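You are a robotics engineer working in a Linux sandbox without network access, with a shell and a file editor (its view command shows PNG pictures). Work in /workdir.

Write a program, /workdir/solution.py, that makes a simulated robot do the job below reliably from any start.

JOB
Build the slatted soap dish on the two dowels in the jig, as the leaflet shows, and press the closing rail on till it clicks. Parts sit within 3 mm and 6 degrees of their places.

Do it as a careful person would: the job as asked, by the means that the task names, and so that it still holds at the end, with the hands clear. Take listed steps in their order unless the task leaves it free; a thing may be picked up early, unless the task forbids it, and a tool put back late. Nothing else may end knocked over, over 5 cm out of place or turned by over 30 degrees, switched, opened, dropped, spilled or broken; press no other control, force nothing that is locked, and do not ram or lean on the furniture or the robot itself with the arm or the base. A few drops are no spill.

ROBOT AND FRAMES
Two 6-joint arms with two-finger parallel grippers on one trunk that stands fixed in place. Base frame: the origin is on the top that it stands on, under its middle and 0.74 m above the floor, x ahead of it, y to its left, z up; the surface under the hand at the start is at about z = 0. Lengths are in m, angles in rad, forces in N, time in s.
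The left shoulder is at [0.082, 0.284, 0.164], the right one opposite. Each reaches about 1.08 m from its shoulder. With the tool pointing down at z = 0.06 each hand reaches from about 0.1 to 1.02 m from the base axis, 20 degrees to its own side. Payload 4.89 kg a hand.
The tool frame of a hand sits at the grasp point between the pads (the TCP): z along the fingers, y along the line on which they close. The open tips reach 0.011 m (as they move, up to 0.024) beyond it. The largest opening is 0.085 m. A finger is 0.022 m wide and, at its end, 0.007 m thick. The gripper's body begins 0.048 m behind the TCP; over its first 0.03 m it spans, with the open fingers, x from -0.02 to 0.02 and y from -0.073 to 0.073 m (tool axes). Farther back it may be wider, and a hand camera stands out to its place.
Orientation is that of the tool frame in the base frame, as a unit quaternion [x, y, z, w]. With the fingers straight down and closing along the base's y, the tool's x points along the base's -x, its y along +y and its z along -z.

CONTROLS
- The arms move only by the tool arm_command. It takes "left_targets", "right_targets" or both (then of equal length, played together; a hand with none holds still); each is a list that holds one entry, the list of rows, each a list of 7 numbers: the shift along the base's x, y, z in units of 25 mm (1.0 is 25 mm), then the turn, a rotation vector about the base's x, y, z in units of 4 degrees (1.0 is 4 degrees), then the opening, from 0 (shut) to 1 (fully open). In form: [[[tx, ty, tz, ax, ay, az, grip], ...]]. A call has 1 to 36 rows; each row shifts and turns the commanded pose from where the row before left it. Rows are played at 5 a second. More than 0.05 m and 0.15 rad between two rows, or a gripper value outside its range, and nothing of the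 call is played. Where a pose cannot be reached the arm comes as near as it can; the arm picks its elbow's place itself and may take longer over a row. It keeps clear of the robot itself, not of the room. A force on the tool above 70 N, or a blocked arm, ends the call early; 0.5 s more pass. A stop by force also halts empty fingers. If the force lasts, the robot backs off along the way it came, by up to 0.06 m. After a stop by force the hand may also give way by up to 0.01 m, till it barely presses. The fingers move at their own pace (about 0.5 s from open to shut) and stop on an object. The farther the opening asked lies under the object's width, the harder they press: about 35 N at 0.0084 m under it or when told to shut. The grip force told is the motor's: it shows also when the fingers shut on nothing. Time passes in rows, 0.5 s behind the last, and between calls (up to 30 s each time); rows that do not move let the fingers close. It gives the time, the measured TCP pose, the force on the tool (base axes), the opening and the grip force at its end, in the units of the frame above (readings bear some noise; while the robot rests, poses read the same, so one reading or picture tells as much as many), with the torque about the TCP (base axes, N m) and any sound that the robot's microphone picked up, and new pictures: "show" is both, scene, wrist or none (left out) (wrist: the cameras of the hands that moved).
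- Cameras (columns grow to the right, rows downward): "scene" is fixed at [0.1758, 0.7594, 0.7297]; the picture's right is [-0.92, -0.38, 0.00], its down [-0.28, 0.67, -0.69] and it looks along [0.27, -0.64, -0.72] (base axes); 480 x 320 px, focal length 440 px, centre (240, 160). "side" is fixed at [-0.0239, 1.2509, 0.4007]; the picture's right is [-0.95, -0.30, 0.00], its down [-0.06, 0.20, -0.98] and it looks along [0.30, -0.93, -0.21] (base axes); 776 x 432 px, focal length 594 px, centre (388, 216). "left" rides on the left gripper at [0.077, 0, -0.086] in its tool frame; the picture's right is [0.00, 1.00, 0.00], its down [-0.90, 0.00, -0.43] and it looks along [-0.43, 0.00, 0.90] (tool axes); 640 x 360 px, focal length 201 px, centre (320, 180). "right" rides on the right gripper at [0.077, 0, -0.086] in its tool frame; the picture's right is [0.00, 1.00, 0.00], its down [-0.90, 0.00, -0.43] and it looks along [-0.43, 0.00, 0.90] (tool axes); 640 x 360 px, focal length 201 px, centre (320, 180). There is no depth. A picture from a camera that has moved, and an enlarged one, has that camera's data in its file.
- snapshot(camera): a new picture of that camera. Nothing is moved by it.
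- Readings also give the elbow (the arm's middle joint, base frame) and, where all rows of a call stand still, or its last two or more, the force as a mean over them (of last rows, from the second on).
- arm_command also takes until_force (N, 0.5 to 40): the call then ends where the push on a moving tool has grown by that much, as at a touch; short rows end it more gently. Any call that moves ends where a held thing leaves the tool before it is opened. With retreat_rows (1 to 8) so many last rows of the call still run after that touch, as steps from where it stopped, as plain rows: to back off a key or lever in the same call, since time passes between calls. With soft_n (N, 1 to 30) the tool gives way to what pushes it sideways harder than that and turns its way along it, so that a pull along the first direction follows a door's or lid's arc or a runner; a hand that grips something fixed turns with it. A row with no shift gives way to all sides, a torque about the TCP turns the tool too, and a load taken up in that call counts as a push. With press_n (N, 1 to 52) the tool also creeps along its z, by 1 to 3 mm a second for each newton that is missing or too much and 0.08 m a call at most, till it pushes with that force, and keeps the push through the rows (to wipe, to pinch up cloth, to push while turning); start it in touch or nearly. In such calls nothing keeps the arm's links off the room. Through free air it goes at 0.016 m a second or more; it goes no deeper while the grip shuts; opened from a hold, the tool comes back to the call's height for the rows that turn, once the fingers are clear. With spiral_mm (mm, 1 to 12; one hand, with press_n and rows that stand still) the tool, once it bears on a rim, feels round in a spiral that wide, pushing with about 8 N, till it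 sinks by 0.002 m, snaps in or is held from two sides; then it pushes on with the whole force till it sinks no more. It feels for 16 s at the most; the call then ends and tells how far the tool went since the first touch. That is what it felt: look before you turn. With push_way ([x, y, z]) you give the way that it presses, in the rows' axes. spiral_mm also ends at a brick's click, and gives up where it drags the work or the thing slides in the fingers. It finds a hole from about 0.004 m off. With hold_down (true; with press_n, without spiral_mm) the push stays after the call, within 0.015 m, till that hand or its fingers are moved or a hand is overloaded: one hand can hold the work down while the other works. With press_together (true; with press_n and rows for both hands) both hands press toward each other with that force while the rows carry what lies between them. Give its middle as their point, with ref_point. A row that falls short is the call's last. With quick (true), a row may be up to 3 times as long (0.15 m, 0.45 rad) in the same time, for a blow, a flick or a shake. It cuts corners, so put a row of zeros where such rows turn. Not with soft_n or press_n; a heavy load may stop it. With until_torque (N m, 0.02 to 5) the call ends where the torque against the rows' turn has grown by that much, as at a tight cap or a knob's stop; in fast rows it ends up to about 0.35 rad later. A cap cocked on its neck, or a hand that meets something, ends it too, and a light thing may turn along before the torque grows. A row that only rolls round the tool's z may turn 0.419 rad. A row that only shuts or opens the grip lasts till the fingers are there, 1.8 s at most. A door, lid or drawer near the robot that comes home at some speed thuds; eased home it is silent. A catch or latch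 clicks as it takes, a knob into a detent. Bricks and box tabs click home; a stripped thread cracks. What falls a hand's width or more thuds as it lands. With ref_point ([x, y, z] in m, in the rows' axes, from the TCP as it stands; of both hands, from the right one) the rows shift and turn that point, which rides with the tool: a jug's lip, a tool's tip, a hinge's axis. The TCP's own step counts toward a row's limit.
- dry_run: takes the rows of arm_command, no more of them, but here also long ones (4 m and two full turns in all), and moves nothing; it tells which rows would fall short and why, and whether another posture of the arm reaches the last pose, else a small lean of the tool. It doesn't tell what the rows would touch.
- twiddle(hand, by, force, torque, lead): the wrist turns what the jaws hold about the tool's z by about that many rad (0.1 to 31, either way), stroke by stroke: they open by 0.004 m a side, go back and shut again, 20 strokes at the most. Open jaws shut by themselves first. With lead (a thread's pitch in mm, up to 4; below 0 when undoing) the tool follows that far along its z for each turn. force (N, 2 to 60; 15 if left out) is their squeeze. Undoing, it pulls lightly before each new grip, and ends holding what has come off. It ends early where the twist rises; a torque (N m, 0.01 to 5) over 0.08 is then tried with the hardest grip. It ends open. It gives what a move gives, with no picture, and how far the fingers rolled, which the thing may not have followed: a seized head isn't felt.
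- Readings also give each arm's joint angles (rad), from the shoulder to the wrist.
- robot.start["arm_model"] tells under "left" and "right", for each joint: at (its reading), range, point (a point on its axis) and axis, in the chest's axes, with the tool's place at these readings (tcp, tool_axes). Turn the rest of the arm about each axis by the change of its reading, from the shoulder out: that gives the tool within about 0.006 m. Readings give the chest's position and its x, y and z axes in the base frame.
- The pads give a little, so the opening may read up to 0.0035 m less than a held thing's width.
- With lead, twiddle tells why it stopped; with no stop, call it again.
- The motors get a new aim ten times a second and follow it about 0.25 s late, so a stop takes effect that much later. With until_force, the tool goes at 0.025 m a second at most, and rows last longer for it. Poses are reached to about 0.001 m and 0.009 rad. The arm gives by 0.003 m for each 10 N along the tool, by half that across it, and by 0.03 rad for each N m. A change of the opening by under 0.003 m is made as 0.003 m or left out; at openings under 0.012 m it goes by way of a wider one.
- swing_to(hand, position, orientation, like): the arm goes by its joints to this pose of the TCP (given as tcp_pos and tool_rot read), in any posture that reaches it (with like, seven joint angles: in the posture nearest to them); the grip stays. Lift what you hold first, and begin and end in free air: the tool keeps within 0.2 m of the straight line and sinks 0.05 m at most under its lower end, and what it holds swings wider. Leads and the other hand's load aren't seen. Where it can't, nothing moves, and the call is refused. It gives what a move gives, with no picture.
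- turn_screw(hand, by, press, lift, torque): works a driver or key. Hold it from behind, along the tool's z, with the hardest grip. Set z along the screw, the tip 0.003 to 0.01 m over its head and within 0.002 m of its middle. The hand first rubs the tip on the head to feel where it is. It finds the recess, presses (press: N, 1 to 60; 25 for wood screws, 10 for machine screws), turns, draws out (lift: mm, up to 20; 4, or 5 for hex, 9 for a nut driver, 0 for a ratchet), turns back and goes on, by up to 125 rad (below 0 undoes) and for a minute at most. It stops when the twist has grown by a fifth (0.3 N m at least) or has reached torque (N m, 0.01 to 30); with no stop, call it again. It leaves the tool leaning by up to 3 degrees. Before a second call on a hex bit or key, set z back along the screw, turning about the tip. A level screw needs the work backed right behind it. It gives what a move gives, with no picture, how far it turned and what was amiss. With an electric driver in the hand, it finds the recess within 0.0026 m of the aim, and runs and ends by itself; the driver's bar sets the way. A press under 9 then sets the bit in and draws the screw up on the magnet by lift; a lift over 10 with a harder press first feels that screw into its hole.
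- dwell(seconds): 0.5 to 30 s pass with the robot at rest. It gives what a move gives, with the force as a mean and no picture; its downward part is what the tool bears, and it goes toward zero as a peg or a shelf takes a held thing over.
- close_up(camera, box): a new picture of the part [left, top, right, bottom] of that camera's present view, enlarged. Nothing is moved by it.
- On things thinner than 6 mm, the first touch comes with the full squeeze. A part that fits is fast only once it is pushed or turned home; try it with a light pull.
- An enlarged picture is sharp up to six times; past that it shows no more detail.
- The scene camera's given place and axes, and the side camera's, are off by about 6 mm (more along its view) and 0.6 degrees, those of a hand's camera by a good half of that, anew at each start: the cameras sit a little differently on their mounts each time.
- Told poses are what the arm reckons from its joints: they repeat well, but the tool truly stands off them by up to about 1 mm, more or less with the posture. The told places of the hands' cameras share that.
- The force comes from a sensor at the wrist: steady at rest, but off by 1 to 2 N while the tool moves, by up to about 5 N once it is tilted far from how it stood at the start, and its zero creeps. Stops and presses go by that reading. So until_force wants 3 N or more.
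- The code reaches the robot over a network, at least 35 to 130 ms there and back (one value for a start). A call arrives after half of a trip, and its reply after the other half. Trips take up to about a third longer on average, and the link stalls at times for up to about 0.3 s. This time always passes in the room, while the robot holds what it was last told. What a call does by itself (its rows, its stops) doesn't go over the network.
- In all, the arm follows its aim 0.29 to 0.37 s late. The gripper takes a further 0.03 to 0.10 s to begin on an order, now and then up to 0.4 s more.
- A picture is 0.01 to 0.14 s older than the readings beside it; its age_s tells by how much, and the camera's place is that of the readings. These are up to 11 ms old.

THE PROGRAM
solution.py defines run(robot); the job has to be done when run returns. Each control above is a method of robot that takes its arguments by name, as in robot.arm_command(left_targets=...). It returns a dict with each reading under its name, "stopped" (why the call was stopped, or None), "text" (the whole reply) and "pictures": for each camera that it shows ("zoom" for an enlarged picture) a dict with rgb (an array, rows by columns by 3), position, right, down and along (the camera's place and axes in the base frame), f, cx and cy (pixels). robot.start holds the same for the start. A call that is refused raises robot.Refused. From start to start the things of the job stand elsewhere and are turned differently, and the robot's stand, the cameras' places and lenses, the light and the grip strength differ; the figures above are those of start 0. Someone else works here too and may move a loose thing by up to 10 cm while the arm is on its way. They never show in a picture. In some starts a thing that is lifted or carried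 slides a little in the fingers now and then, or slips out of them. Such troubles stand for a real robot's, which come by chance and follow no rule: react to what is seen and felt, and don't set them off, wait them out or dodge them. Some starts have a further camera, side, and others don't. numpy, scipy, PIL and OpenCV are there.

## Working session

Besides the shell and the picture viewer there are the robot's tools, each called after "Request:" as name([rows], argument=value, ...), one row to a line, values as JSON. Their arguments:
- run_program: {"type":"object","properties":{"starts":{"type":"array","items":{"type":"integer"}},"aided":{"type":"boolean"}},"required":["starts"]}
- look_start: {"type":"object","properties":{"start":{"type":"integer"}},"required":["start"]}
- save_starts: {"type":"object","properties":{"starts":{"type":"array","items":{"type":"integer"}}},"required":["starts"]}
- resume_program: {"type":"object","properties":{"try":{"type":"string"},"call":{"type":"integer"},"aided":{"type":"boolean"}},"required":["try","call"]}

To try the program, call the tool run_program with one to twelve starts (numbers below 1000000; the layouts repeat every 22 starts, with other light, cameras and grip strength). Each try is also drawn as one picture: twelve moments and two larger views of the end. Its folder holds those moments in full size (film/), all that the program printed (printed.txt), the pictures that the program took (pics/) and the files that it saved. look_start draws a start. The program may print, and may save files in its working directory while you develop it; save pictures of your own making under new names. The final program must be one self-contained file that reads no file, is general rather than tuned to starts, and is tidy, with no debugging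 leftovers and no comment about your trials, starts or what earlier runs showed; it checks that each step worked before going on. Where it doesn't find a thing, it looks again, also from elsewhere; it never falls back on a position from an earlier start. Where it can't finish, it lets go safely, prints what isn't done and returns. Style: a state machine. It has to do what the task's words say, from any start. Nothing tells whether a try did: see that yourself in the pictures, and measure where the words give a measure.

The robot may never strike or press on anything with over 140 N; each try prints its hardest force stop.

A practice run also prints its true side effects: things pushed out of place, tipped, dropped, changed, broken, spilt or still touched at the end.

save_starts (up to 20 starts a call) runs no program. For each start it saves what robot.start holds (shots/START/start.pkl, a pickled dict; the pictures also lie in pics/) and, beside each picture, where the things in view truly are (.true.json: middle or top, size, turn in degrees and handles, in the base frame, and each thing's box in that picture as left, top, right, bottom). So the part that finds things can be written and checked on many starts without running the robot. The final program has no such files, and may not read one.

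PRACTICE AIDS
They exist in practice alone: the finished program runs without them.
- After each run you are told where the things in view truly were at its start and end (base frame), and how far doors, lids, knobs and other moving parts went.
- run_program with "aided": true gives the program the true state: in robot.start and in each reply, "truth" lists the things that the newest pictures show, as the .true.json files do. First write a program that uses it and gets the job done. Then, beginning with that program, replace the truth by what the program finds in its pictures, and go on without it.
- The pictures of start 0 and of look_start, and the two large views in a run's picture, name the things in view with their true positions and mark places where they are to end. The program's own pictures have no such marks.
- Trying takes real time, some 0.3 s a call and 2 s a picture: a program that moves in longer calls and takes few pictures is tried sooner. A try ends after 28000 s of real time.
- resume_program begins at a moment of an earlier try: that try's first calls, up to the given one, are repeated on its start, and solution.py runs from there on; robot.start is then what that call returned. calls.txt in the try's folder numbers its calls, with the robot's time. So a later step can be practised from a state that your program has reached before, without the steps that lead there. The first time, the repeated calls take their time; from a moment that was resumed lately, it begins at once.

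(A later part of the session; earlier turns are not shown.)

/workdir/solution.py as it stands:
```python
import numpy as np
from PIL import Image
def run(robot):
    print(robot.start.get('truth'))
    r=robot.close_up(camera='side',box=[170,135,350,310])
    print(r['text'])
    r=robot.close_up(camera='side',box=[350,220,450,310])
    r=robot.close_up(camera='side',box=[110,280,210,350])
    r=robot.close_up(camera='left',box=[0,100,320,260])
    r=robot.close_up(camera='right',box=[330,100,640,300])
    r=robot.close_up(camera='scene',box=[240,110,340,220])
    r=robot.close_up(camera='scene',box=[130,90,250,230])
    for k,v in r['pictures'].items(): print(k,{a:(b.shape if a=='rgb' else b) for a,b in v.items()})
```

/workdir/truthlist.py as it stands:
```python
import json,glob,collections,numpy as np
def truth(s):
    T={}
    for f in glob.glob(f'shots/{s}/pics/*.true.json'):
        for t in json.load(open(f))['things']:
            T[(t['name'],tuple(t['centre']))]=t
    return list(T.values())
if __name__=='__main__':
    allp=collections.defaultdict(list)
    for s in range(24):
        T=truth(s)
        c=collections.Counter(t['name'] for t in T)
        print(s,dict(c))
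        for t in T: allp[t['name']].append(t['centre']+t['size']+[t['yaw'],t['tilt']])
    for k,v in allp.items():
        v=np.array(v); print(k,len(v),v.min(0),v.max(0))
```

View /workdir/runs/003_start0/film.png

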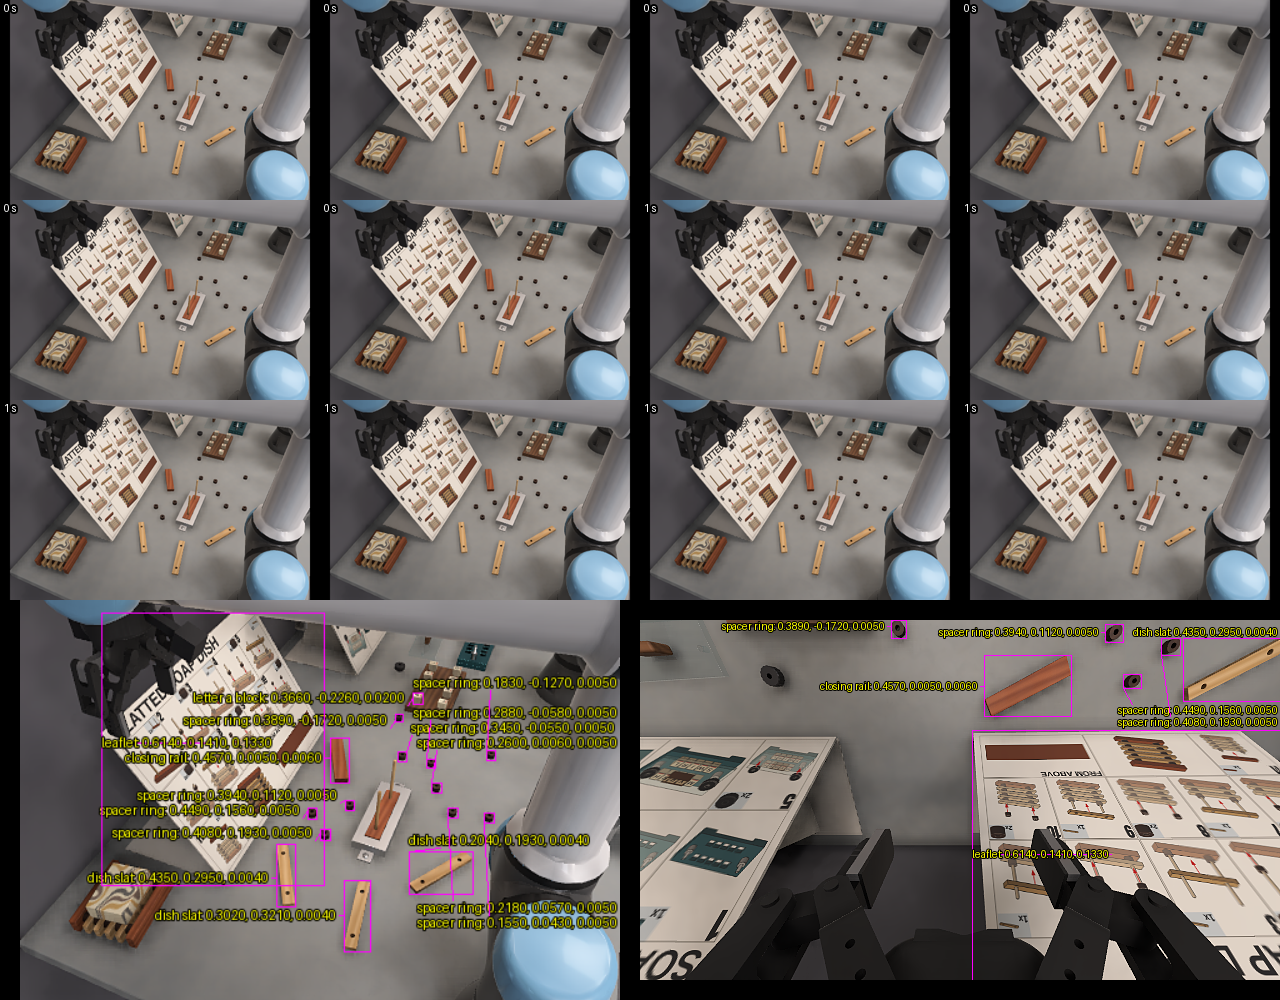

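View /workdir/runs/003_start0/pics/001_zoom.png

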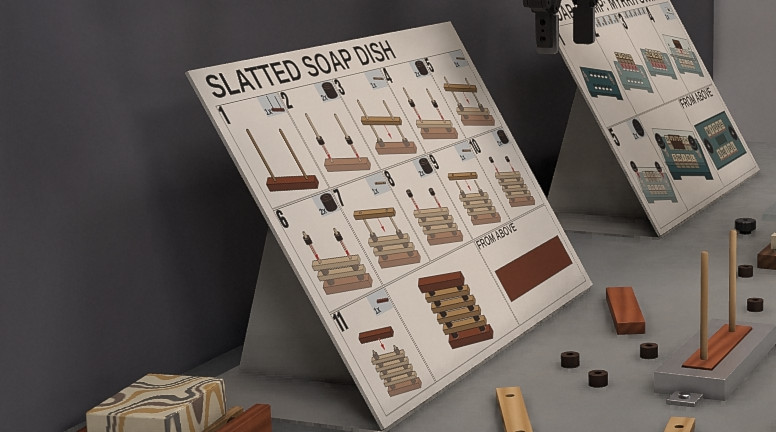

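View /workdir/runs/003_start0/pics/002_zoom.png

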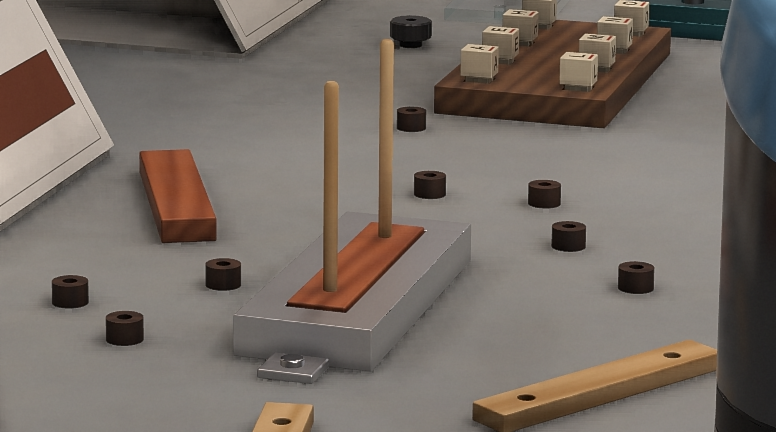

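View /workdir/runs/003_start0/pics/004_zoom.png

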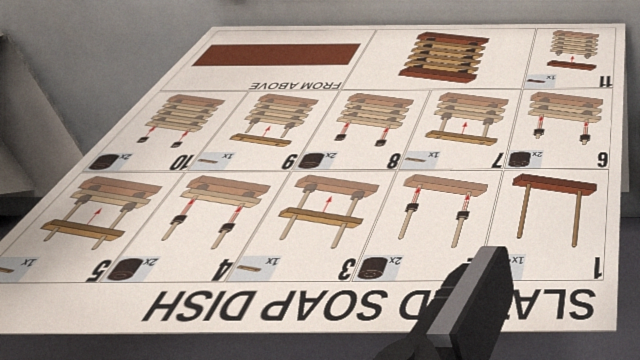

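View /workdir/runs/003_start0/pics/006_zoom.png

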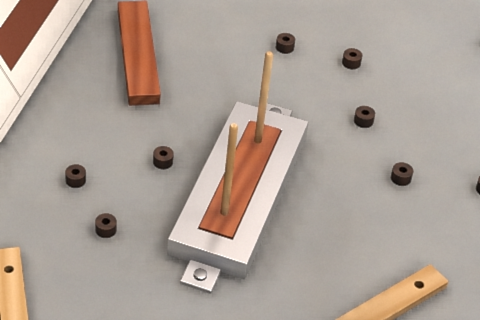

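```bash
cd /workdir; python3 -c "import matplotlib; print(matplotlib.__version__)"; python3 -c "import cv2,scipy,numpy; print(cv2.__version__,scipy.__version__,numpy.__version__)"; pip list 2>/dev/null | head -40; free -g
cat > plotlay.py <<'E'
import numpy as np, cv2, pickle
from truthlist import truth
tiles=[]
S=330
def P(x,y): return (int((0.65-y)*S*0.9),int((0.75-x)*S*0.9))
for s in range(24):
    im=np.full((270,320,3),255,np.uint8)
    for t in truth(s):
        c=t['centre'];a=np.radians(t['yaw']);u=np.array([np.cos(a),np.sin(a)]);v=np.array([-u[1],u[0]])
        pts=[np.array(c[:2])+i*u*t['size'][0]/2+j*v*t['size'][1]/2 for i,j in((1,1),(1,-1),(-1,-1),(-1,1))]
        col={'spacer ring':(0,0,0),'dish slat':(0,160,220),'closing rail':(0,0,200)}.get(t['name'],(200,200,200))
        cv2.fillPoly(im,[np.array([P(*p) for p in pts])],col)
    d=pickle.load(open(f'shots/{s}/start.pkl','rb'))
    for h in('left','right'):
        p=d['arm_model'][h]['point'][0]
        cv2.circle(im,P(p[0],p[1]),int(0.075*S*.9),(200,100,0),1)
        cv2.drawMarker(im,P(*d[h+'_tcp_pos'][:2]),(0,150,0),markerSize=8)
        print(s,h,p,end=' ')
    print()
    cv2.drawMarker(im,P(0,0),(0,0,0),markerSize=8)
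    cv2.putText(im,str(s),(5,15),0,.5,(0,0,0));cv2.rectangle(im,(0,0),(319,269),(0,0,0))
    tiles.append(im)
cv2.imwrite('pics/lay.png',np.vstack([np.hstack(tiles[i*6:i*6+6]) for i in range(4)]))
E
python3 plotlay.py | sort -k3 | awk '{$1="";print}' | uniq -c
```

```text
4.12.0 1.16.1 2.3.5
               total        used        free      shared  buff/cache   available
Mem:               3           0           3           0           0           3
Swap:              0           0           0
      1  left [0.06, 0.42, 0.0] 0 right [0.06, -0.42, 0.0]
      1  left [0.06, 0.42, 0.0] 1 right [0.06, -0.42, 0.0]
      1  left [0.06, 0.42, 0.0] 10 right [0.06, -0.42, 0.0]
      1  left [0.06, 0.42, 0.0] 11 right [0.06, -0.42, 0.0]
      1  left [0.06, 0.42, 0.0] 12 right [0.06, -0.42, 0.0]
      1  left [0.06, 0.42, 0.0] 13 right [0.06, -0.42, 0.0]
      1  left [0.06, 0.42, 0.0] 14 right [0.06, -0.42, 0.0]
      1  left [0.06, 0.42, 0.0] 15 right [0.06, -0.42, 0.0]
      1  left [0.06, 0.42, 0.0] 16 right [0.06, -0.42, 0.0]
      1  left [0.06, 0.42, 0.0] 17 right [0.06, -0.42, 0.0]
      1  left [0.06, 0.42, 0.0] 18 right [0.06, -0.42, 0.0]
      1  left [0.06, 0.42, 0.0] 19 right [0.06, -0.42, 0.0]
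      1  left [0.06, 0.42, 0.0] 2 right [0.06, -0.42, 0.0]
      1  left [0.06, 0.42, 0.0] 20 right [0.06, -0.42, 0.0]
      1  left [0.06, 0.42, 0.0] 21 right [0.06, -0.42, 0.0]
      1  left [0.06, 0.42, 0.0] 22 right [0.06, -0.42, 0.0]
      1  left [0.06, 0.42, 0.0] 23 right [0.06, -0.42, 0.0]
      1  left [0.06, 0.42, 0.0] 3 right [0.06, -0.42, 0.0]
      1  left [0.06, 0.42, 0.0] 4 right [0.06, -0.42, 0.0]
      1  left [0.06, 0.42, 0.0] 5 right [0.06, -0.42, 0.0]
      1  left [0.06, 0.42, 0.0] 6 right [0.06, -0.42, 0.0]
      1  left [0.06, 0.42, 0.0] 7 right [0.06, -0.42, 0.0]
      1  left [0.06, 0.42, 0.0] 8 right [0.06, -0.42, 0.0]
      1  left [0.06, 0.42, 0.0] 9 right [0.06, -0.42, 0.0]Traceback (most recent call last):
  File "<string>", line 1, in <module>
    import matplotlib; print(matplotlib.__version__)
    ^^^^^^^^^^^^^^^^^
ModuleNotFoundError: No module named 'matplotlib'
```

View /workdir/pics/lay.png

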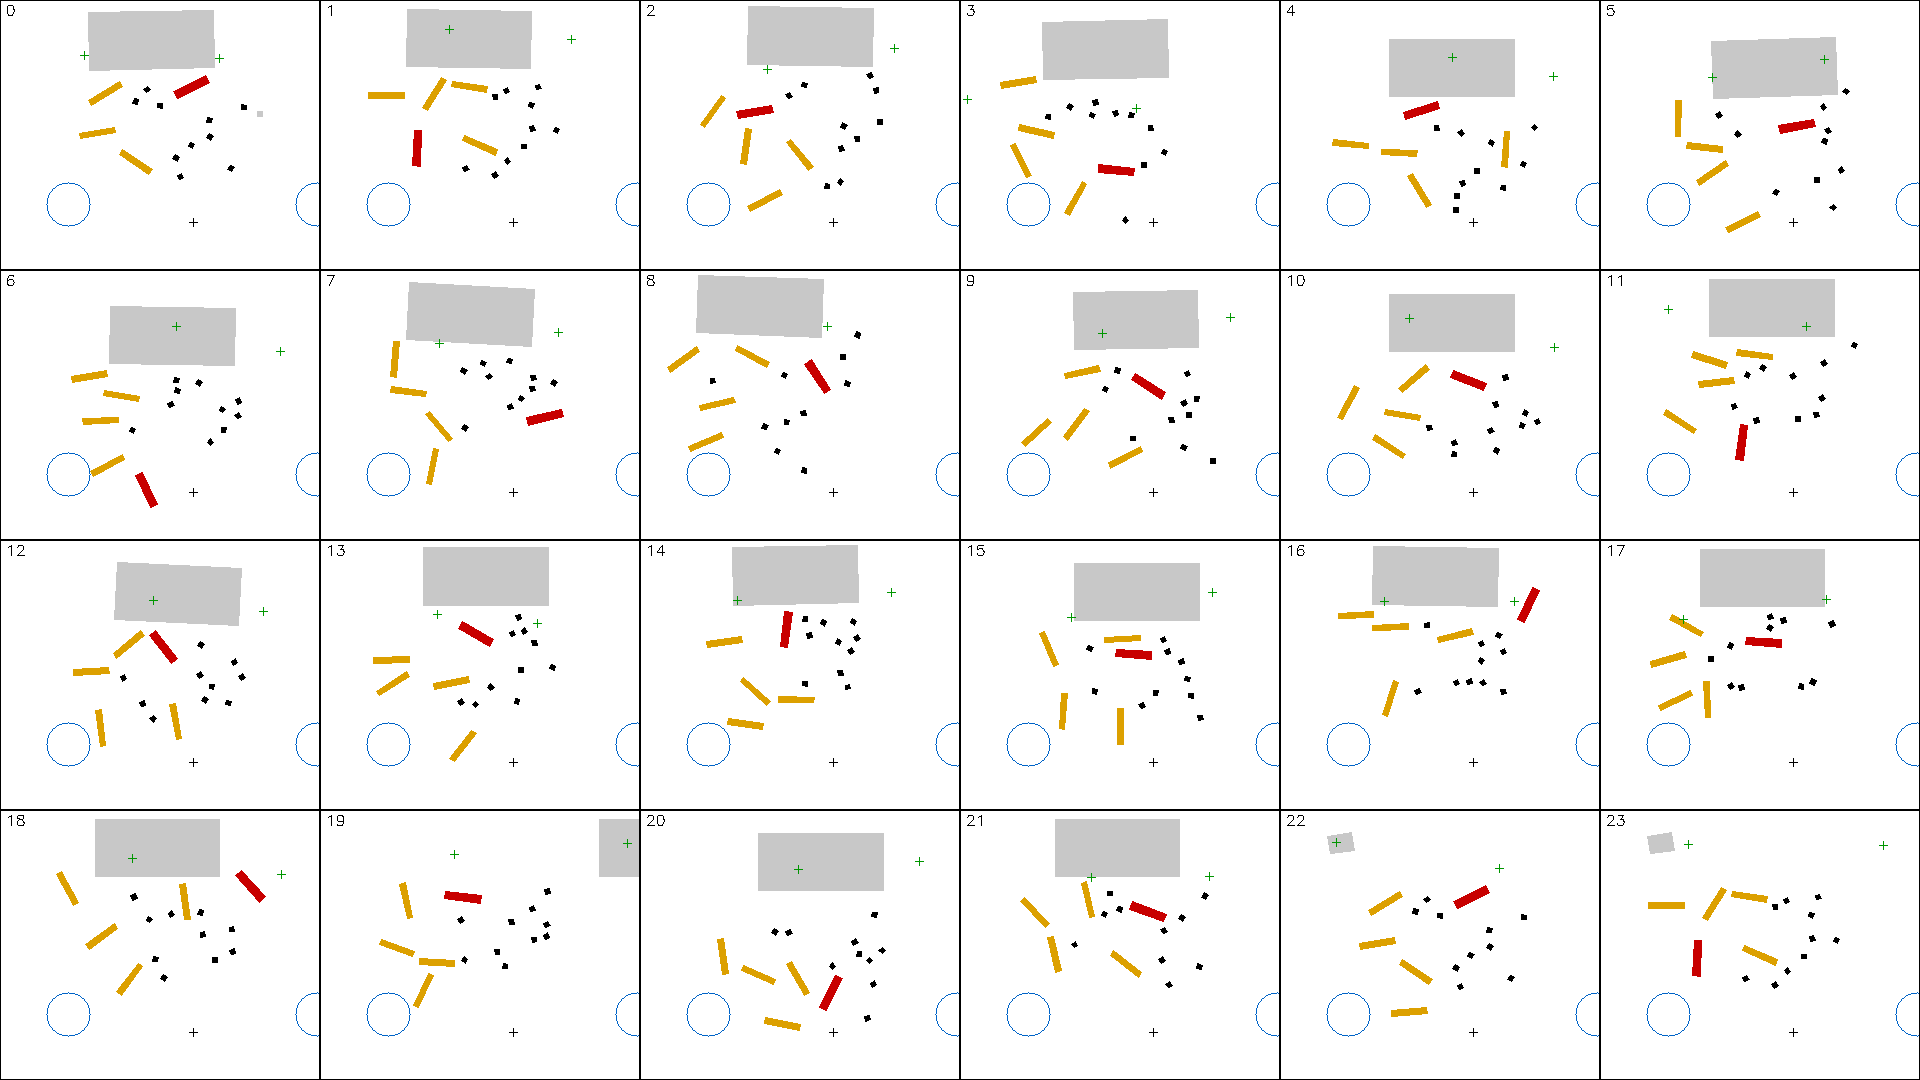

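```bash
cd /workdir; mkdir -p dev
cat > dev/lib0.py <<'E'
import numpy as np, pickle
from scipy.spatial.transform import Rotation as Rot
DOWN=np.diag([-1.,1,-1])
def tool(yaw,tilt=0.0):
    # tilt>0 brings the camera over the TCP
    return Rot.from_euler('z',yaw).as_matrix()@DOWN@Rot.from_euler('y',tilt).as_matrix()
class Rig:
    def __init__(s,robot):
        s.robot=robot; s.r=robot.start; s.grip={'left':1.,'right':1.}; s.log=[]
    def pos(s,h): return np.array(s.r[h+'_tcp_pos'])
    def rot(s,h): return Rot.from_quat(s.r[h+'_tool_rot']).as_matrix()
    def rows(s,h,p,R,g,step=.04,minrows=1):
        d=np.array(p)-s.pos(h); w=Rot.from_matrix(R@s.rot(h).T).as_rotvec()
        n=int(max(minrows,np.ceil(np.linalg.norm(d)/step),np.ceil(np.linalg.norm(w)/.13)))
        return [list(map(float,[*(d/n/.025),*(w/n/np.radians(4)),g]))]*n
    def cmd(s,h,rows,**k):
        s.r=s.robot.arm_command(**{h+'_targets':[rows]},show=k.pop('show','none'),**k)
        if s.r['stopped']: print('STOP',s.r['stopped'])
        return s.r
    def go(s,h,p=None,R=None,g=None,step=.04,hold=0,**k):
        if g is not None: s.grip[h]=g
        p=s.pos(h) if p is None else p; R=s.rot(h) if R is None else R
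        rows=s.rows(h,p,R,s.grip[h],step)+[[0,0,0,0,0,0,s.grip[h]]]*hold
        for i in range(0,len(rows),36): s.cmd(h,rows[i:i+36],**k)
        e=np.array(p)-s.pos(h); w=Rot.from_matrix(R@s.rot(h).T).as_rotvec()
        print('t%.1f'%s.r['time'],h,'at',s.pos(h),'err',np.round(e*1e3,1),np.round(np.degrees(w),2),'F',s.r[h+'_force'],'w',s.r[h+'_grip_width'],s.r[h+'_grip_force'])
    def shot(s,h,box=None,tag=''):
        r=s.robot.snapshot(camera=h) if box is None else s.robot.close_up(camera=h,box=[float(b) for b in box])
        p=list(r['pictures'].values())[0]
        s.log.append(dict(tag=tag,hand=h,box=box,pic=p,read={k:v for k,v in s.r.items() if k not in('pictures','truth','arm_model')}))
        return p
    def save(s): pickle.dump(s.log,open('log.pkl','wb'))
def proj(c,X):
    d=np.asarray(X)-c['position']; z=d@c['along']
    return np.stack([c['cx']+c['f']*(d@c['right'])/z,c['cy']+c['f']*(d@c['down'])/z],-1)
E
cat > dev/e1.py <<'E'
def run(robot):
    g=Rig(robot); h='left'
    g.go(h,[0.45,0.3,0.35],tool(0))
    print(g.r['text']); print(g.r.keys())
    g.go(h,[0.36,0.125,0.3],tool(0,-np.radians(25)))
    g.shot(h)
    g.go(h,[0.36,0.125,0.3],tool(0,np.radians(25)))
    g.shot(h)
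    g.go(h,[0.31,0.125,0.15],tool(0))
    g.shot(h)
    r=robot.close_up(camera=h,box=[240,100,400,190]); print(r['text']); print({k:(v if k!='pictures' else {a:b for a,b in v['zoom'].items() if a!='rgb'}) for k,v in r.items()})
    r=robot.close_up(camera=h,box=[300,100,340,190]); print(r['text']); print({a:(b if a!='rgb' else b.shape) for a,b in r['pictures']['zoom'].items()})
    g.go(h,g=0.3,hold=3); g.shot(h)
    g.go(h,g=0.0,hold=3); g.shot(h); g.shot(h,[267,200,373,260])
    g.go(h,[0.22,0.3,0.15],tool(0))
    for o in (0.0,0.19,0.3,0.45):
        g.go(h,[0.37,0.25,0.04],tool(0),g=o,hold=3)
        g.go(h,[0.37,0.25,0.0],step=.002,until_force=4); print(g.r['text'][-300:])
    g.go(h,[0.37,0.25,0.2])
    g.save()
E
cat dev/lib0.py dev/e1.py > solution.py
```

```text
(no output)
```

Request:
run_program(starts=[0])

```text
start 0: the program ran to its end; ended at 34 s after 24 calls; force stops 0; side effects: none; picture: runs/004_start0/film.png
truly, at the start (base frame, m): spacer ring middle [0.26, 0.006, 0.005], turned -118.0 degrees; spacer ring middle [0.345, -0.055, 0.005], turned 82.0 degrees; dish slat middle [0.204, 0.193, 0.004], turned -124.0 degrees; spacer ring middle [0.449, 0.156, 0.005], turned 40.0 degrees; spacer ring middle [0.394, 0.112, 0.005], turned -3.0 degrees; spacer ring middle [0.408, 0.193, 0.005], turned 75.0 degrees; spacer ring middle [0.218, 0.057, 0.005], turned 61.0 degrees; dish slat middle [0.302, 0.321, 0.004], turned -80.0 degrees; spacer ring middle [0.288, -0.058, 0.005], turned -123.0 degrees; spacer ring middle [0.155, 0.043, 0.005], turned 119.0 degrees; dish slat middle [0.435, 0.295, 0.004], turned 121.0 degrees; spacer ring middle [0.183, -0.127, 0.005], turned -33.0 degrees; spacer ring middle [0.389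, -0.172, 0.005], turned -5.0 degrees; closing rail middle [0.457, 0.005, 0.006], turned -63.0 degrees; leaflet middle [0.614, 0.141, 0.133], turned -89.0 degrees; letter a block middle [0.366, -0.226, 0.02], turned -90.0 degrees
truly, at the end (base frame, m): spacer ring middle [0.26, 0.006, 0.005], turned -118.0 degrees; spacer ring middle [0.345, -0.055, 0.005], turned 82.0 degrees; dish slat middle [0.204, 0.193, 0.004], turned -124.0 degrees; spacer ring middle [0.449, 0.156, 0.005], turned 40.0 degrees; spacer ring middle [0.394, 0.112, 0.005], turned -3.0 degrees; spacer ring middle [0.408, 0.193, 0.005], turned 75.0 degrees; spacer ring middle [0.218, 0.057, 0.005], turned 61.0 degrees; dish slat middle [0.302, 0.321, 0.004], turned -80.0 degrees; spacer ring middle [0.288, -0.058, 0.005], turned -123.0 degrees; spacer ring middle [0.155, 0.043, 0.005], turned 119.0 degrees; dish slat middle [0.435, 0.295, 0.004], turned 121.0 degrees; spacer ring middle [0.183, -0.127, 0.005], turned -33.0 degrees; spacer ring middle [0.389, -0.172, 0.005], turned -5.0 degrees; closing rail middle [0.457, 0.005, 0.006], turned -63.0 degrees; dowelled rail middle [0.328, 0.12, 0.059], turned -90.0 degrees; leaflet middle [0.614, 0.141, 0.133], turned -89.0 degrees
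 [0.1, -0.1, 0.8] w 0.0 26.7
out the tool's z of: [3.142, -2.793]
chest position: [0.0, 0.0002, 0.1638]
chest axes: [[1.0, 0.0, 0.0], [0.0, 1.0, 0.0], [0.0, 0.0, 1.0]]
stopped in row 11 (left hand): the force on the tool changed by as much as was asked; the commanded pose now lies on the row's line, as far along as the tool got
t20.5 left at [0.3693 0.25   0.0403] err [ 0.7  0.  -0.3] [-0.23  0.23  0.11] F [0.0, 0.3, -0.3] w 0.016 0.0
STOP stopped in row 10 (left hand): the force on the tool changed by as much as was asked; the commanded pose now lies on the row's line, as far along as the tool got
t23.3 left at [0.3697 0.2501 0.0242] err [  0.3  -0.1 -24.2] [-0.   -0.11 -0.  ] F [0.1, -0.6, 0.3] w 0.016 0.1
out the tool's z of: [3.142, -2.793]
chest position: [0.0, 0.0002, 0.1638]
chest axes: [[1.0, 0.0, 0.0], [0.0, 1.0, 0.0], [0.0, 0.0, 1.0]]
stopped in row 10 (left hand): the force on the tool changed by as much as was asked; the commanded pose now lies on the row's line, as far along as the tool got
t24.8 left at [0.3696 0.25   0.0397] err [0.4 0.  0.3] [ 0.   -0.34  0.11] F [-0.3, -0.1, -0.2] w 0.026 0.0
STOP stopped in row 10 (left hand): the force on the tool changed by as much as was asked; the commanded pose now lies on the row's line, as far along as the tool got
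t27.5 left at [0.3703 0.25   0.0241] err [ -0.3   0.  -24.1] [0. 0. 0.] F [-0.3, -0.3, 0.3] w 0.026 0.1
out the tool's z of: [3.142, -2.793]
chest position: [0.0, 0.0002, 0.1638]
chest axes: [[1.0, 0.0, 0.0], [0.0, 1.0, 0.0], [0.0, 0.0, 1.0]]
stopped in row 10 (left hand): the force on the tool changed by as much as was asked; the commanded pose now lies on the row's line, as far along as the tool got
t29.0 left at [0.3699 0.2501 0.0398] err [ 0.1 -0.1  0.2] [0.34 0.34 0.11] F [-0.3, 0.2, -0.5] w 0.0381 0.0
STOP stopped in row 11 (left hand): the force on the tool changed by as much as was asked; the commanded pose now lies on the row's line, as far along as the tool got
t31.8 left at [0.3697 0.2498 0.0228] err [  0.3   0.2 -22.8] [-0.11 -0.11  0.  ] F [0.2, -0.4, 1.1] w 0.0381 0.1
out the tool's z of: [3.142, -2.793]
chest position: [0.0, 0.0002, 0.1638]
chest axes: [[1.0, 0.0, 0.0], [0.0, 1.0, 0.0], [0.0, 0.0, 1.0]]
stopped in row 11 (left hand): the force on the tool changed by as much as was asked; the commanded pose now lies on the row's line, as far along as the tool got
t33.6 left at [0.3695 0.25   0.2002] err [ 0.5  0.  -0.2] [-0.11  0.   -0.  ] F [-0.8, -0.3, -0.5] w 0.0381 0.1
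```

```bash
cd /workdir/runs/004_start0; ls . pics | tr '\n' ' '; head -c 5500 printed.txt; cat pics/*.json | head -0
cat > /workdir/mont.py <<'E'
import sys,cv2,numpy as np
def mont(ims,cols,out,scale=1.0):
    h=max(i.shape[0] for i in ims);w=max(i.shape[1] for i in ims)
    rows=(len(ims)+cols-1)//cols
    W=np.zeros((h*rows,w*cols,3),np.uint8)
    for k,i in enumerate(ims):
        if i.ndim==2: i=np.dstack([i]*3)
        W[(k//cols)*h:(k//cols)*h+i.shape[0],(k%cols)*w:(k%cols)*w+i.shape[1]]=i
    if scale!=1: W=cv2.resize(W,None,fx=scale,fy=scale,interpolation=cv2.INTER_AREA)
    cv2.imwrite(out,W)
if __name__=='__main__':
    ims=[]
    for f in sys.argv[4:]:
        i=cv2.imread(f); cv2.putText(i,f.split('/')[-1][:-4],(3,14),0,.5,(0,255,255)); ims.append(i)
    mont(ims,int(sys.argv[2]),sys.argv[1],float(sys.argv[3]))
E
python3 /workdir/mont.py /workdir/pics/m.png 2 1 pics/00[1-9]*.png
```

```text
.: calls.txt film film.png log.pkl pics printed.txt solution.py  pics: 000_left.json 000_left.png 000_right.json 000_right.png 000_scene.json 000_scene.png 000_side.json 000_side.png 003_left.json 003_left.png 006_left.json 006_left.png 008_left.json 008_left.png 009_zoom.json 009_zoom.png 010_zoom.json 010_zoom.png 012_left.json 012_left.png 015_left.json 015_left.png 016_zoom.json 016_zoom.png t1.5 left at [0.4497 0.3004 0.3494] err [ 0.3 -0.4  0.6] [-0.11  0.23  0.11] F [0.0, -0.1, -0.3] w 0.0852 0.0
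time: 1.5
left_tcp_pos: [0.4497, 0.3004, 0.3494]
left_tool_rot: [0.001, 1.0, 0.001, 0.002]
left_force: [0.0, -0.1, -0.3]
left_moment: [0.01, 0.01, 0.0]
left_grip_width: 0.0852
left_grip_force: 0.0
left_joint angles: [-0.037, -0.255, 0.0, 1.785, 1.532, 1.573, -0.037]
left_elbow: [-0.0469, 0.409, 0.5751]
right_tcp_pos: [0.5528, -0.0903, 0.2514]
right_tool_rot: [0.0, 1.0, 0.001, -0.001]
right_force: [0.2, 0.0, 0.1]
right_moment: [0.0, 0.03, 0.0]
right_grip_width: 0.0852
right_grip_force: 0.1
right_joint angles: [0.361, 0.225, 0.0, 1.562, 1.787, 1.569, 0.36]
right_elbow: [0.1471, -0.3798, 0.5781]
left joints allow a turn about the tool's z of: [2.967, -2.967]
chest position: [0.0, 0.0002, 0.1638]
chest axes: [[1.0, 0.0001, 0.0], [-0.0001, 1.0, 0.0], [0.0, 0.0, 1.0]]
dict_keys(['stopped', 'text', 'time', 'left_tcp_pos', 'left_tool_rot', 'left_force', 'left_moment', 'left_grip_width', 'left_grip_force', 'left_joint angles', 'left_elbow', 'right_tcp_pos', 'right_tool_rot', 'right_force', 'right_moment', 'right_grip_width', 'right_grip_force', 'right_joint angles', 'right_elbow', "left joints allow a turn about the tool's z of", 'chest position', 'chest axes', 'pictures'])
t3.6 left at [0.3605 0.1253 0.3002] err [-0.5 -0.3 -0.2] [ 0.05 -0.04 -0.22] F [-0.8, 0.7, -0.1] w 0.0852 0.1
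t5.9 left at [0.3599 0.1244 0.3006] err [ 0.1  0.6 -0.6] [ 0.34  0.04 -0.07] F [0.1, -1.3, -0.4] w 0.0852 0.0
t7.6 left at [0.3096 0.1258 0.1503] err [ 0.4 -0.8 -0.3] [-0.11 -0.34  0.  ] F [0.0, 0.5, 0.2] w 0.0852 0.0
4.00 times; it has an f, cx and cy of its own
{'stopped': None, 'text': '4.00 times; it has an f, cx and cy of its own', '4.00 times; it has an f, cx and cy of its own': '', 'pictures': {'position': array([0.2332, 0.1267, 0.2372]), 'right': array([4.0e-04, 1.0e+00, 1.6e-03]), 'down': array([ 0.9041, -0.0011,  0.4273]), 'along': array([ 0.4273,  0.0013, -0.9041]), 'f': 803.6, 'cx': 320.0, 'cy': 320.0, 'age_s': 0.049}}
4.00 times; it has an f, cx and cy of its own
{'position': array([0.2332, 0.1267, 0.2372]), 'right': array([5.0e-04, 1.0e+00, 1.5e-03]), 'down': array([ 0.9041, -0.0011,  0.4274]), 'along': array([ 0.4274,  0.0012, -0.9041]), 'f': 803.6, 'cx': 320.0, 'cy': 320.0, 'age_s': 0.056, 'rgb': (360, 640, 3)}
t9.9 left at [0.3095 0.1258 0.1502] err [0.1 0.  0.1] [0.11 0.11 0.11] F [-0.2, 0.3, 0.0] w 0.0252 0.0
t11.8 left at [0.3095 0.1258 0.1502] err [0. 0. 0.] [0. 0. 0.] F [-0.3, 0.4, 0.2] w 0.0 26.7
t13.8 left at [0.2201 0.2991 0.1496] err [-0.1  0.9  0.4] [0.23 0.   0.11] F [-0.2, -0.1, -0.4] w 0.0 26.8
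t16.1 left at [0.3707 0.2505 0.0405] err [-0.7 -0.5 -0.5] [-0.23  0.23 -0.34] F [-0.4, 0.5, 0.1] w 0.0 26.7
STOP stopped in row 11 (left hand): the force on the tool changed by as much as was asked; the commanded pose now lies on the row's line, as far along as the tool got
t19.0 left at [0.3707 0.2505 0.024 ] err [ -0.7  -0.5 -24. ] [ 0.   -0.11 -0.  ] F [0.1, -0.1, 0.8] w 0.0 26.7
out the tool's z of: [3.142, -2.793]
chest position: [0.0, 0.0002, 0.1638]
chest axes: [[1.0, 0.0, 0.0], [0.0, 1.0, 0.0], [0.0, 0.0, 1.0]]
stopped in row 11 (left hand): the force on the tool changed by as much as was asked; the commanded pose now lies on the row's line, as far along as the tool got
t20.5 left at [0.3693 0.25   0.0403] err [ 0.7  0.  -0.3] [-0.23  0.23  0.11] F [0.0, 0.3, -0.3] w 0.016 0.0
STOP stopped in row 10 (left hand): the force on the tool changed by as much as was asked; the commanded pose now lies on the row's line, as far along as the tool got
t23.3 left at [0.3697 0.2501 0.0242] err [  0.3  -0.1 -24.2] [-0.   -0.11 -0.  ] F [0.1, -0.6, 0.3] w 0.016 0.1
out the tool's z of: [3.142, -2.793]
chest position: [0.0, 0.0002, 0.1638]
chest axes: [[1.0, 0.0, 0.0], [0.0, 1.0, 0.0], [0.0, 0.0, 1.0]]
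stopped in row 10 (left hand): the force on the tool changed by as much as was asked; the commanded pose now lies on the row's line, as far along as the tool got
t24.8 left at [0.3696 0.25   0.0397] err [0.4 0.  0.3] [ 0.   -0.34  0.11] F [-0.3, -0.1, -0.2] w 0.026 0.0
STOP stopped in row 10 (left hand): the force on the tool changed by as much as was asked; the commanded pose now lies on the row's line, as far along as the tool got
t27.5 left at [0.3703 0.25   0.0241] err [ -0.3   0.  -24.1] [0. 0. 0.] F [-0.3, -0.3, 0.3] w 0.026 0.1
out the tool's z of: [3.142, -2.793]
chest position: [0.0, 0.0002, 0.1638]
chest axes: [[1.0, 0.0, 0.0], [0.0, 1.0, 0.0], [0.0, 0.0, 1.0]]
stopped in row 10 (left hand): the force on the tool changed by as much as was asked; the commanded pose now lies on the row's line, as far along as the tool got
t29.0 left at [0.3699 0.2501 0.0398] err [ 0.1 -0.1  0.2] [0.34 0.34 0.11] F [-0.3, 0.2, -0.5] w 0.0381 0.0
STOP stopped in row 11 (left hand): the force on the tool changed by as much as was asked; the commanded pose now lies on the row's line, as far along as the tool got
t31.8 left at [0.3697 0.2498 0.0228] err [  0.3   0.2 -22.8] [-0.11 -0.11  0.  ] F [0.2, -0.4, 1.1] w 0.0381 0.1
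out the tool's z of: [3.142, -2.793]
chest position: [0.0, 0.0002, 0.1638]
chest axes: [[1.0, 0.0, 0.0], [0.0, 1.0, 0.0], [0.0, 0.0, 1.0]]
stopped in row 11 (left hand): the force on the tool changed by as much as was asked; the commanded pose now lies on the row's line, as far along as the tool got
t33.6 left at [0.3695 0.25   0.2002] err [ 0.5  0.  -0.2] [-0.11  0.   -0.  ] F [-0.8, -0.3, -0.5] w 0.0381
```

View /workdir/pics/m.png

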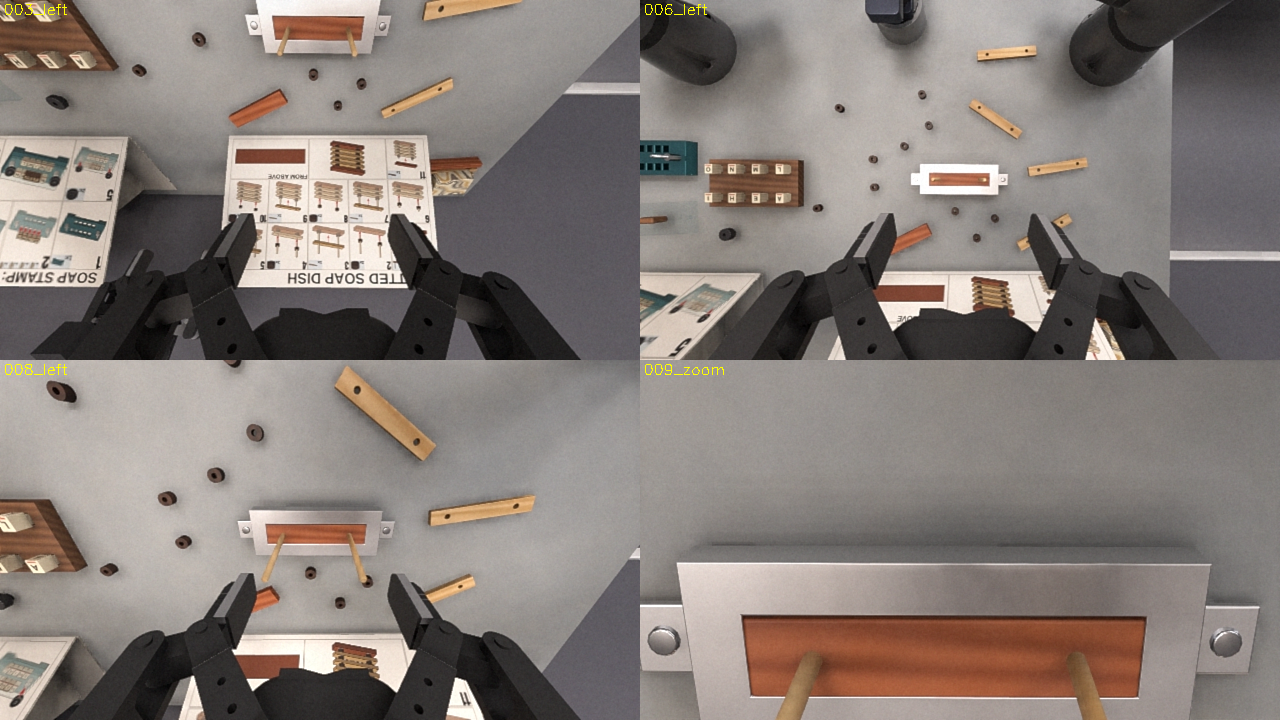

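```bash
cd /workdir/runs/004_start0; python3 /workdir/mont.py /workdir/pics/m.png 2 1 pics/012*.png pics/015*.png pics/016*.png
cd /workdir; cat > dev/e2.py <<'E'
def box_at(c,X,zoom):
    u,v=proj(c,X); w=320/zoom; hh=180/zoom
    u=np.clip(u,w,640-w); v=np.clip(v,hh,360-hh)
    return [u-w,v-hh,u+w,v+hh]
def cam(g,h):
    R=g.rot(h); p=g.pos(h)
    return dict(position=p+R@[.077,0,-.086],right=R@[0,1,0],down=R@[-.903,0,-.429],along=R@[-.429,0,.903],f=200.9,cx=320,cy=180)
def run(robot):
    g=Rig(robot); h='left'
    g.go(h,[0.45,0.3,0.35],tool(0))
    g.go(h,[0.36,0.125,0.3],tool(0,np.radians(25)))
    r=robot.snapshot(camera=h)
    for t in r['truth']:
        if t['name']!='spacer ring': print(t)
    g.shot(h,tag='over')
    J=np.array([0.328,0.12,0.06])
    for yaw in (0,60,120,-60,-120):
        for tilt,z in ((0,.15),(25,.16)):
            g.go(h,[J[0],J[1],z],tool(np.radians(yaw),np.radians(tilt)),hold=1)
            g.shot(h,tag='jig'); g.shot(h,box_at(cam(g,h),J,2.5),tag='jigz')
        if yaw==120: g.go(h,R=tool(0))
    g.go(h,R=tool(0))
    # ring
    P=np.array([0.26,0.006,0.005])
    g.go(h,[P[0],P[1],0.16],tool(0),g=.4)
    g.go(h,[P[0],P[1],0.07],hold=1); g.shot(h,box_at(cam(g,h),P,6),tag='ring')
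    g.go(h,[P[0],P[1],0.0255],hold=1); g.shot(h,box_at(cam(g,h),P,6),tag='ring')
    g.go(h,g=0.0); g.shot(h,box_at(cam(g,h),P,6),tag='ring')
    g.go(h,[P[0],P[1],0.15]); g.shot(h,box_at(cam(g,h),g.pos(h)-[0,0,.02],6),tag='ring')
    D=np.array([0.328,0.08,0.11])
    g.go(h,[D[0],D[1],0.15],hold=1); g.shot(h,box_at(cam(g,h),g.pos(h)-[0,0,.027],5),tag='ring')
    g.go(h,[D[0],D[1],0.14],hold=1); g.shot(h,box_at(cam(g,h),g.pos(h)-[0,0,.02],6),tag='ring')
    g.go(h,[D[0],D[1],0.11],step=.003,until_force=4); g.shot(h,box_at(cam(g,h),g.pos(h)-[0,0,.02],6),tag='ring')
    g.save()
E
cat dev/lib0.py dev/e2.py > solution.py
```

```text
(no output)
```

View /workdir/pics/m.png

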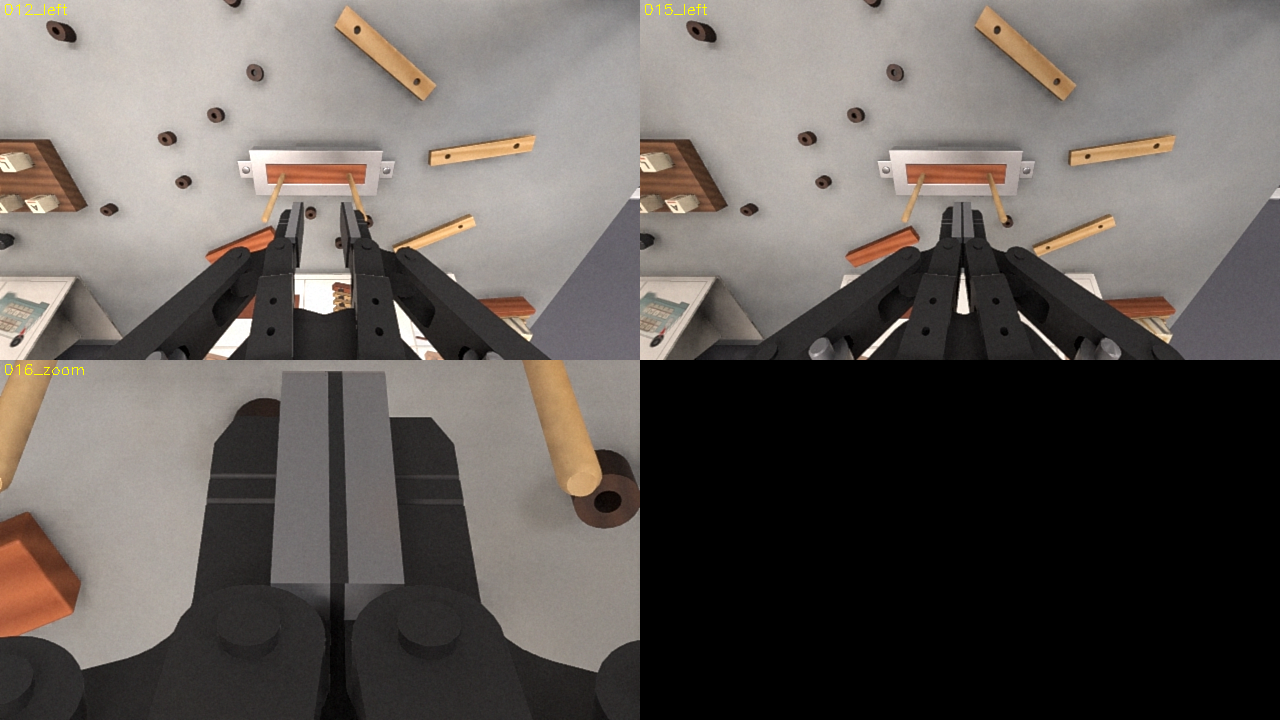

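Request:
run_program(starts=[0], aided=true)

```text
start 0: the program ran to its end; ended at 48 s after 51 calls; force stops 0; side effects: sd ring0 is still touched; picture: runs/005_start0/film.png
truly, at the start (base frame, m): spacer ring middle [0.26, 0.006, 0.005], turned -118.0 degrees; spacer ring middle [0.345, -0.055, 0.005], turned 82.0 degrees; dish slat middle [0.204, 0.193, 0.004], turned -124.0 degrees; spacer ring middle [0.449, 0.156, 0.005], turned 40.0 degrees; spacer ring middle [0.394, 0.112, 0.005], turned -3.0 degrees; spacer ring middle [0.408, 0.193, 0.005], turned 75.0 degrees; spacer ring middle [0.218, 0.057, 0.005], turned 61.0 degrees; dish slat middle [0.302, 0.321, 0.004], turned -80.0 degrees; spacer ring middle [0.288, -0.058, 0.005], turned -123.0 degrees; spacer ring middle [0.155, 0.043, 0.005], turned 119.0 degrees; dish slat middle [0.435, 0.295, 0.004], turned 121.0 degrees; spacer ring middle [0.183, -0.127, 0.005], turned -33.0 degrees; spacer ring middle [0.389, -0.172, 0.005], turned -5.0 degrees; closing rail middle [0.457, 0.005, 0.006], turned -63.0 degrees; leaflet middle [0.614, 0.141, 0.133], turned -89.0 degrees; letter a block middle [0.366, -0.226, 0.02], turned -90.0 degrees
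truly, at the end (base frame, m): spacer ring middle [0.327, 0.08, 0.115], turned -103.0 degrees; spacer ring middle [0.345, -0.055, 0.005], turned 82.0 degrees; dish slat middle [0.204, 0.193, 0.004], turned -124.0 degrees; spacer ring middle [0.449, 0.156, 0.005], turned 40.0 degrees; spacer ring middle [0.394, 0.112, 0.005], turned -3.0 degrees; dish slat middle [0.07, 0.215, 0.004], turned -85.0 degrees; spacer ring middle [0.408, 0.193, 0.005], turned 75.0 degrees; spacer ring middle [0.218, 0.057, 0.005], turned 61.0 degrees; dish slat middle [0.302, 0.321, 0.004], turned -80.0 degrees; spacer ring middle [0.288, -0.058, 0.005], turned -123.0 degrees; spacer ring middle [0.155, 0.043, 0.005], turned 119.0 degrees; dish slat middle [0.435, 0.295, 0.004], turned 121.0 degrees; spacer ring middle [0.183, -0.127, 0.005], turned -33.0 degrees; spacer ring middle [0.389, -0.172, 0.005], turned -5.0 degrees; closing rail middle [0.457, 0.005, 0.006], turned -63.0 degrees; dowelled rail middle [0.328, 0.12, 0.059], turned -90.0 degrees
': -63.0, 'tilt': 0, 'foot_top_z': [0.0, 0.012]}
{'name': 'dowelled rail', 'centre': [0.328, 0.12, 0.059], 'size': [0.12, 0.026, 0.102], 'yaw': -90.0, 'tilt': 0, 'foot_top_z': [0.008, 0.111]}
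t5.6 left at [0.3282 0.1198 0.1505] err [-0.2  0.2 -0.5] [ 0.34 -0.34  0.11] F [-0.5, 0.2, 0.0] w 0.0852 0.0
t7.6 left at [0.328  0.1191 0.16  ] err [0.  0.9 0. ] [0.   0.18 0.  ] F [-0.3, -0.9, -0.1] w 0.0852 0.0
t10.6 left at [0.3282 0.1202 0.1495] err [-0.2 -0.2  0.5] [ 0.26  0.02 -0.41] F [-0.2, 0.3, -0.3] w 0.0852 0.1
t12.6 left at [0.3278 0.1202 0.1606] err [ 0.2 -0.2 -0.6] [0.02 0.24 0.26] F [-0.1, -1.1, -0.3] w 0.0852 0.1
t15.7 left at [0.3282 0.12   0.1496] err [-0.2  0.   0.4] [-0.07 -0.35  0.1 ] F [-0.3, 0.5, 0.0] w 0.0852 0.1
t17.7 left at [0.3282 0.12   0.1606] err [-0.2  0.  -0.6] [ 0.16  0.22 -0.27] F [-0.6, 0.1, -0.6] w 0.0852 0.0
t22.1 left at [0.3289 0.1198 0.1598] err [-0.7  0.2  0.8] [-0.11  0.    0.  ] F [-0.4, 0.3, -0.2] w 0.0852 0.1
t24.8 left at [0.3279 0.1203 0.1499] err [ 0.1 -0.3  0.1] [-0.06 -0.1   0.16] F [-0.1, -0.2, -0.1] w 0.0852 0.1
t26.9 left at [0.3271 0.1198 0.16  ] err [0.9 0.2 0. ] [0.21 0.05 0.1 ] F [0.0, -0.4, 0.0] w 0.0852 0.1
t29.9 left at [0.3284 0.1193 0.1497] err [-0.4  0.7  0.3] [-0.1  -0.06 -0.  ] F [-0.1, 0.0, -0.1] w 0.0852 0.1
t31.9 left at [0.3276 0.1197 0.1611] err [ 0.4  0.3 -1.1] [ 0.09  0.43 -0.18] F [-0.1, 0.5, 0.1] w 0.0852 0.1
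t36.3 left at [0.3277 0.1208 0.1601] err [-0.1 -1.1  1. ] [0.23 0.11 0.46] F [-0.3, 0.1, 0.1] w 0.0852 0.1
t37.8 left at [0.2604 0.0054 0.1603] err [-0.4  0.6 -0.3] [-0.11  0.23 -0.11] F [-0.4, 0.6, -0.4] w 0.034 0.1
t39.4 left at [0.2596 0.0068 0.0699] err [ 0.4 -0.8  0.1] [ 0.23 -0.11  0.11] F [0.0, 0.3, 0.0] w 0.034 0.0
t40.8 left at [0.2601 0.0057 0.0261] err [-0.1  0.3 -0.6] [0. 0. 0.] F [-0.1, 0.1, 0.0] w 0.034 0.0
t42.1 left at [0.2601 0.0057 0.0262] err [ 0.   0.  -0.1] [0. 0. 0.] F [0.0, 0.0, 0.3] w 0.0156 34.8
t43.8 left at [0.2594 0.006  0.1493] err [0.6 0.  0.7] [0. 0. 0.] F [-0.3, -0.1, -0.3] w 0.0156 34.8
t45.4 left at [0.3288 0.0799 0.1498] err [-0.8  0.1  0.2] [0. 0. 0.] F [-0.2, -0.3, -0.1] w 0.0156 35.0
t46.7 left at [0.3282 0.0804 0.1405] err [-0.2 -0.4 -0.5] [0. 0. 0.] F [-0.1, 0.1, 0.2] w 0.0156 34.6
STOP stopped in row 4 (left hand): the force on the tool changed by as much as was asked; the commanded pose now lies on the row's line, as far along as the tool got
t48.2 left at [0.328  0.0804 0.1358] err [  0.   -0.4 -25.8] [0. 0. 0.] F [-0.2, -0.4, 0.4] w 0.0156 34.4
```

```bash
cd /workdir/runs/005_start0; python3 /workdir/mont.py /workdir/pics/m.png 2 1 $(ls pics/*zoom.png | tail -7 | sed -n '1p;3,7p')
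```

```text
(no output)
```

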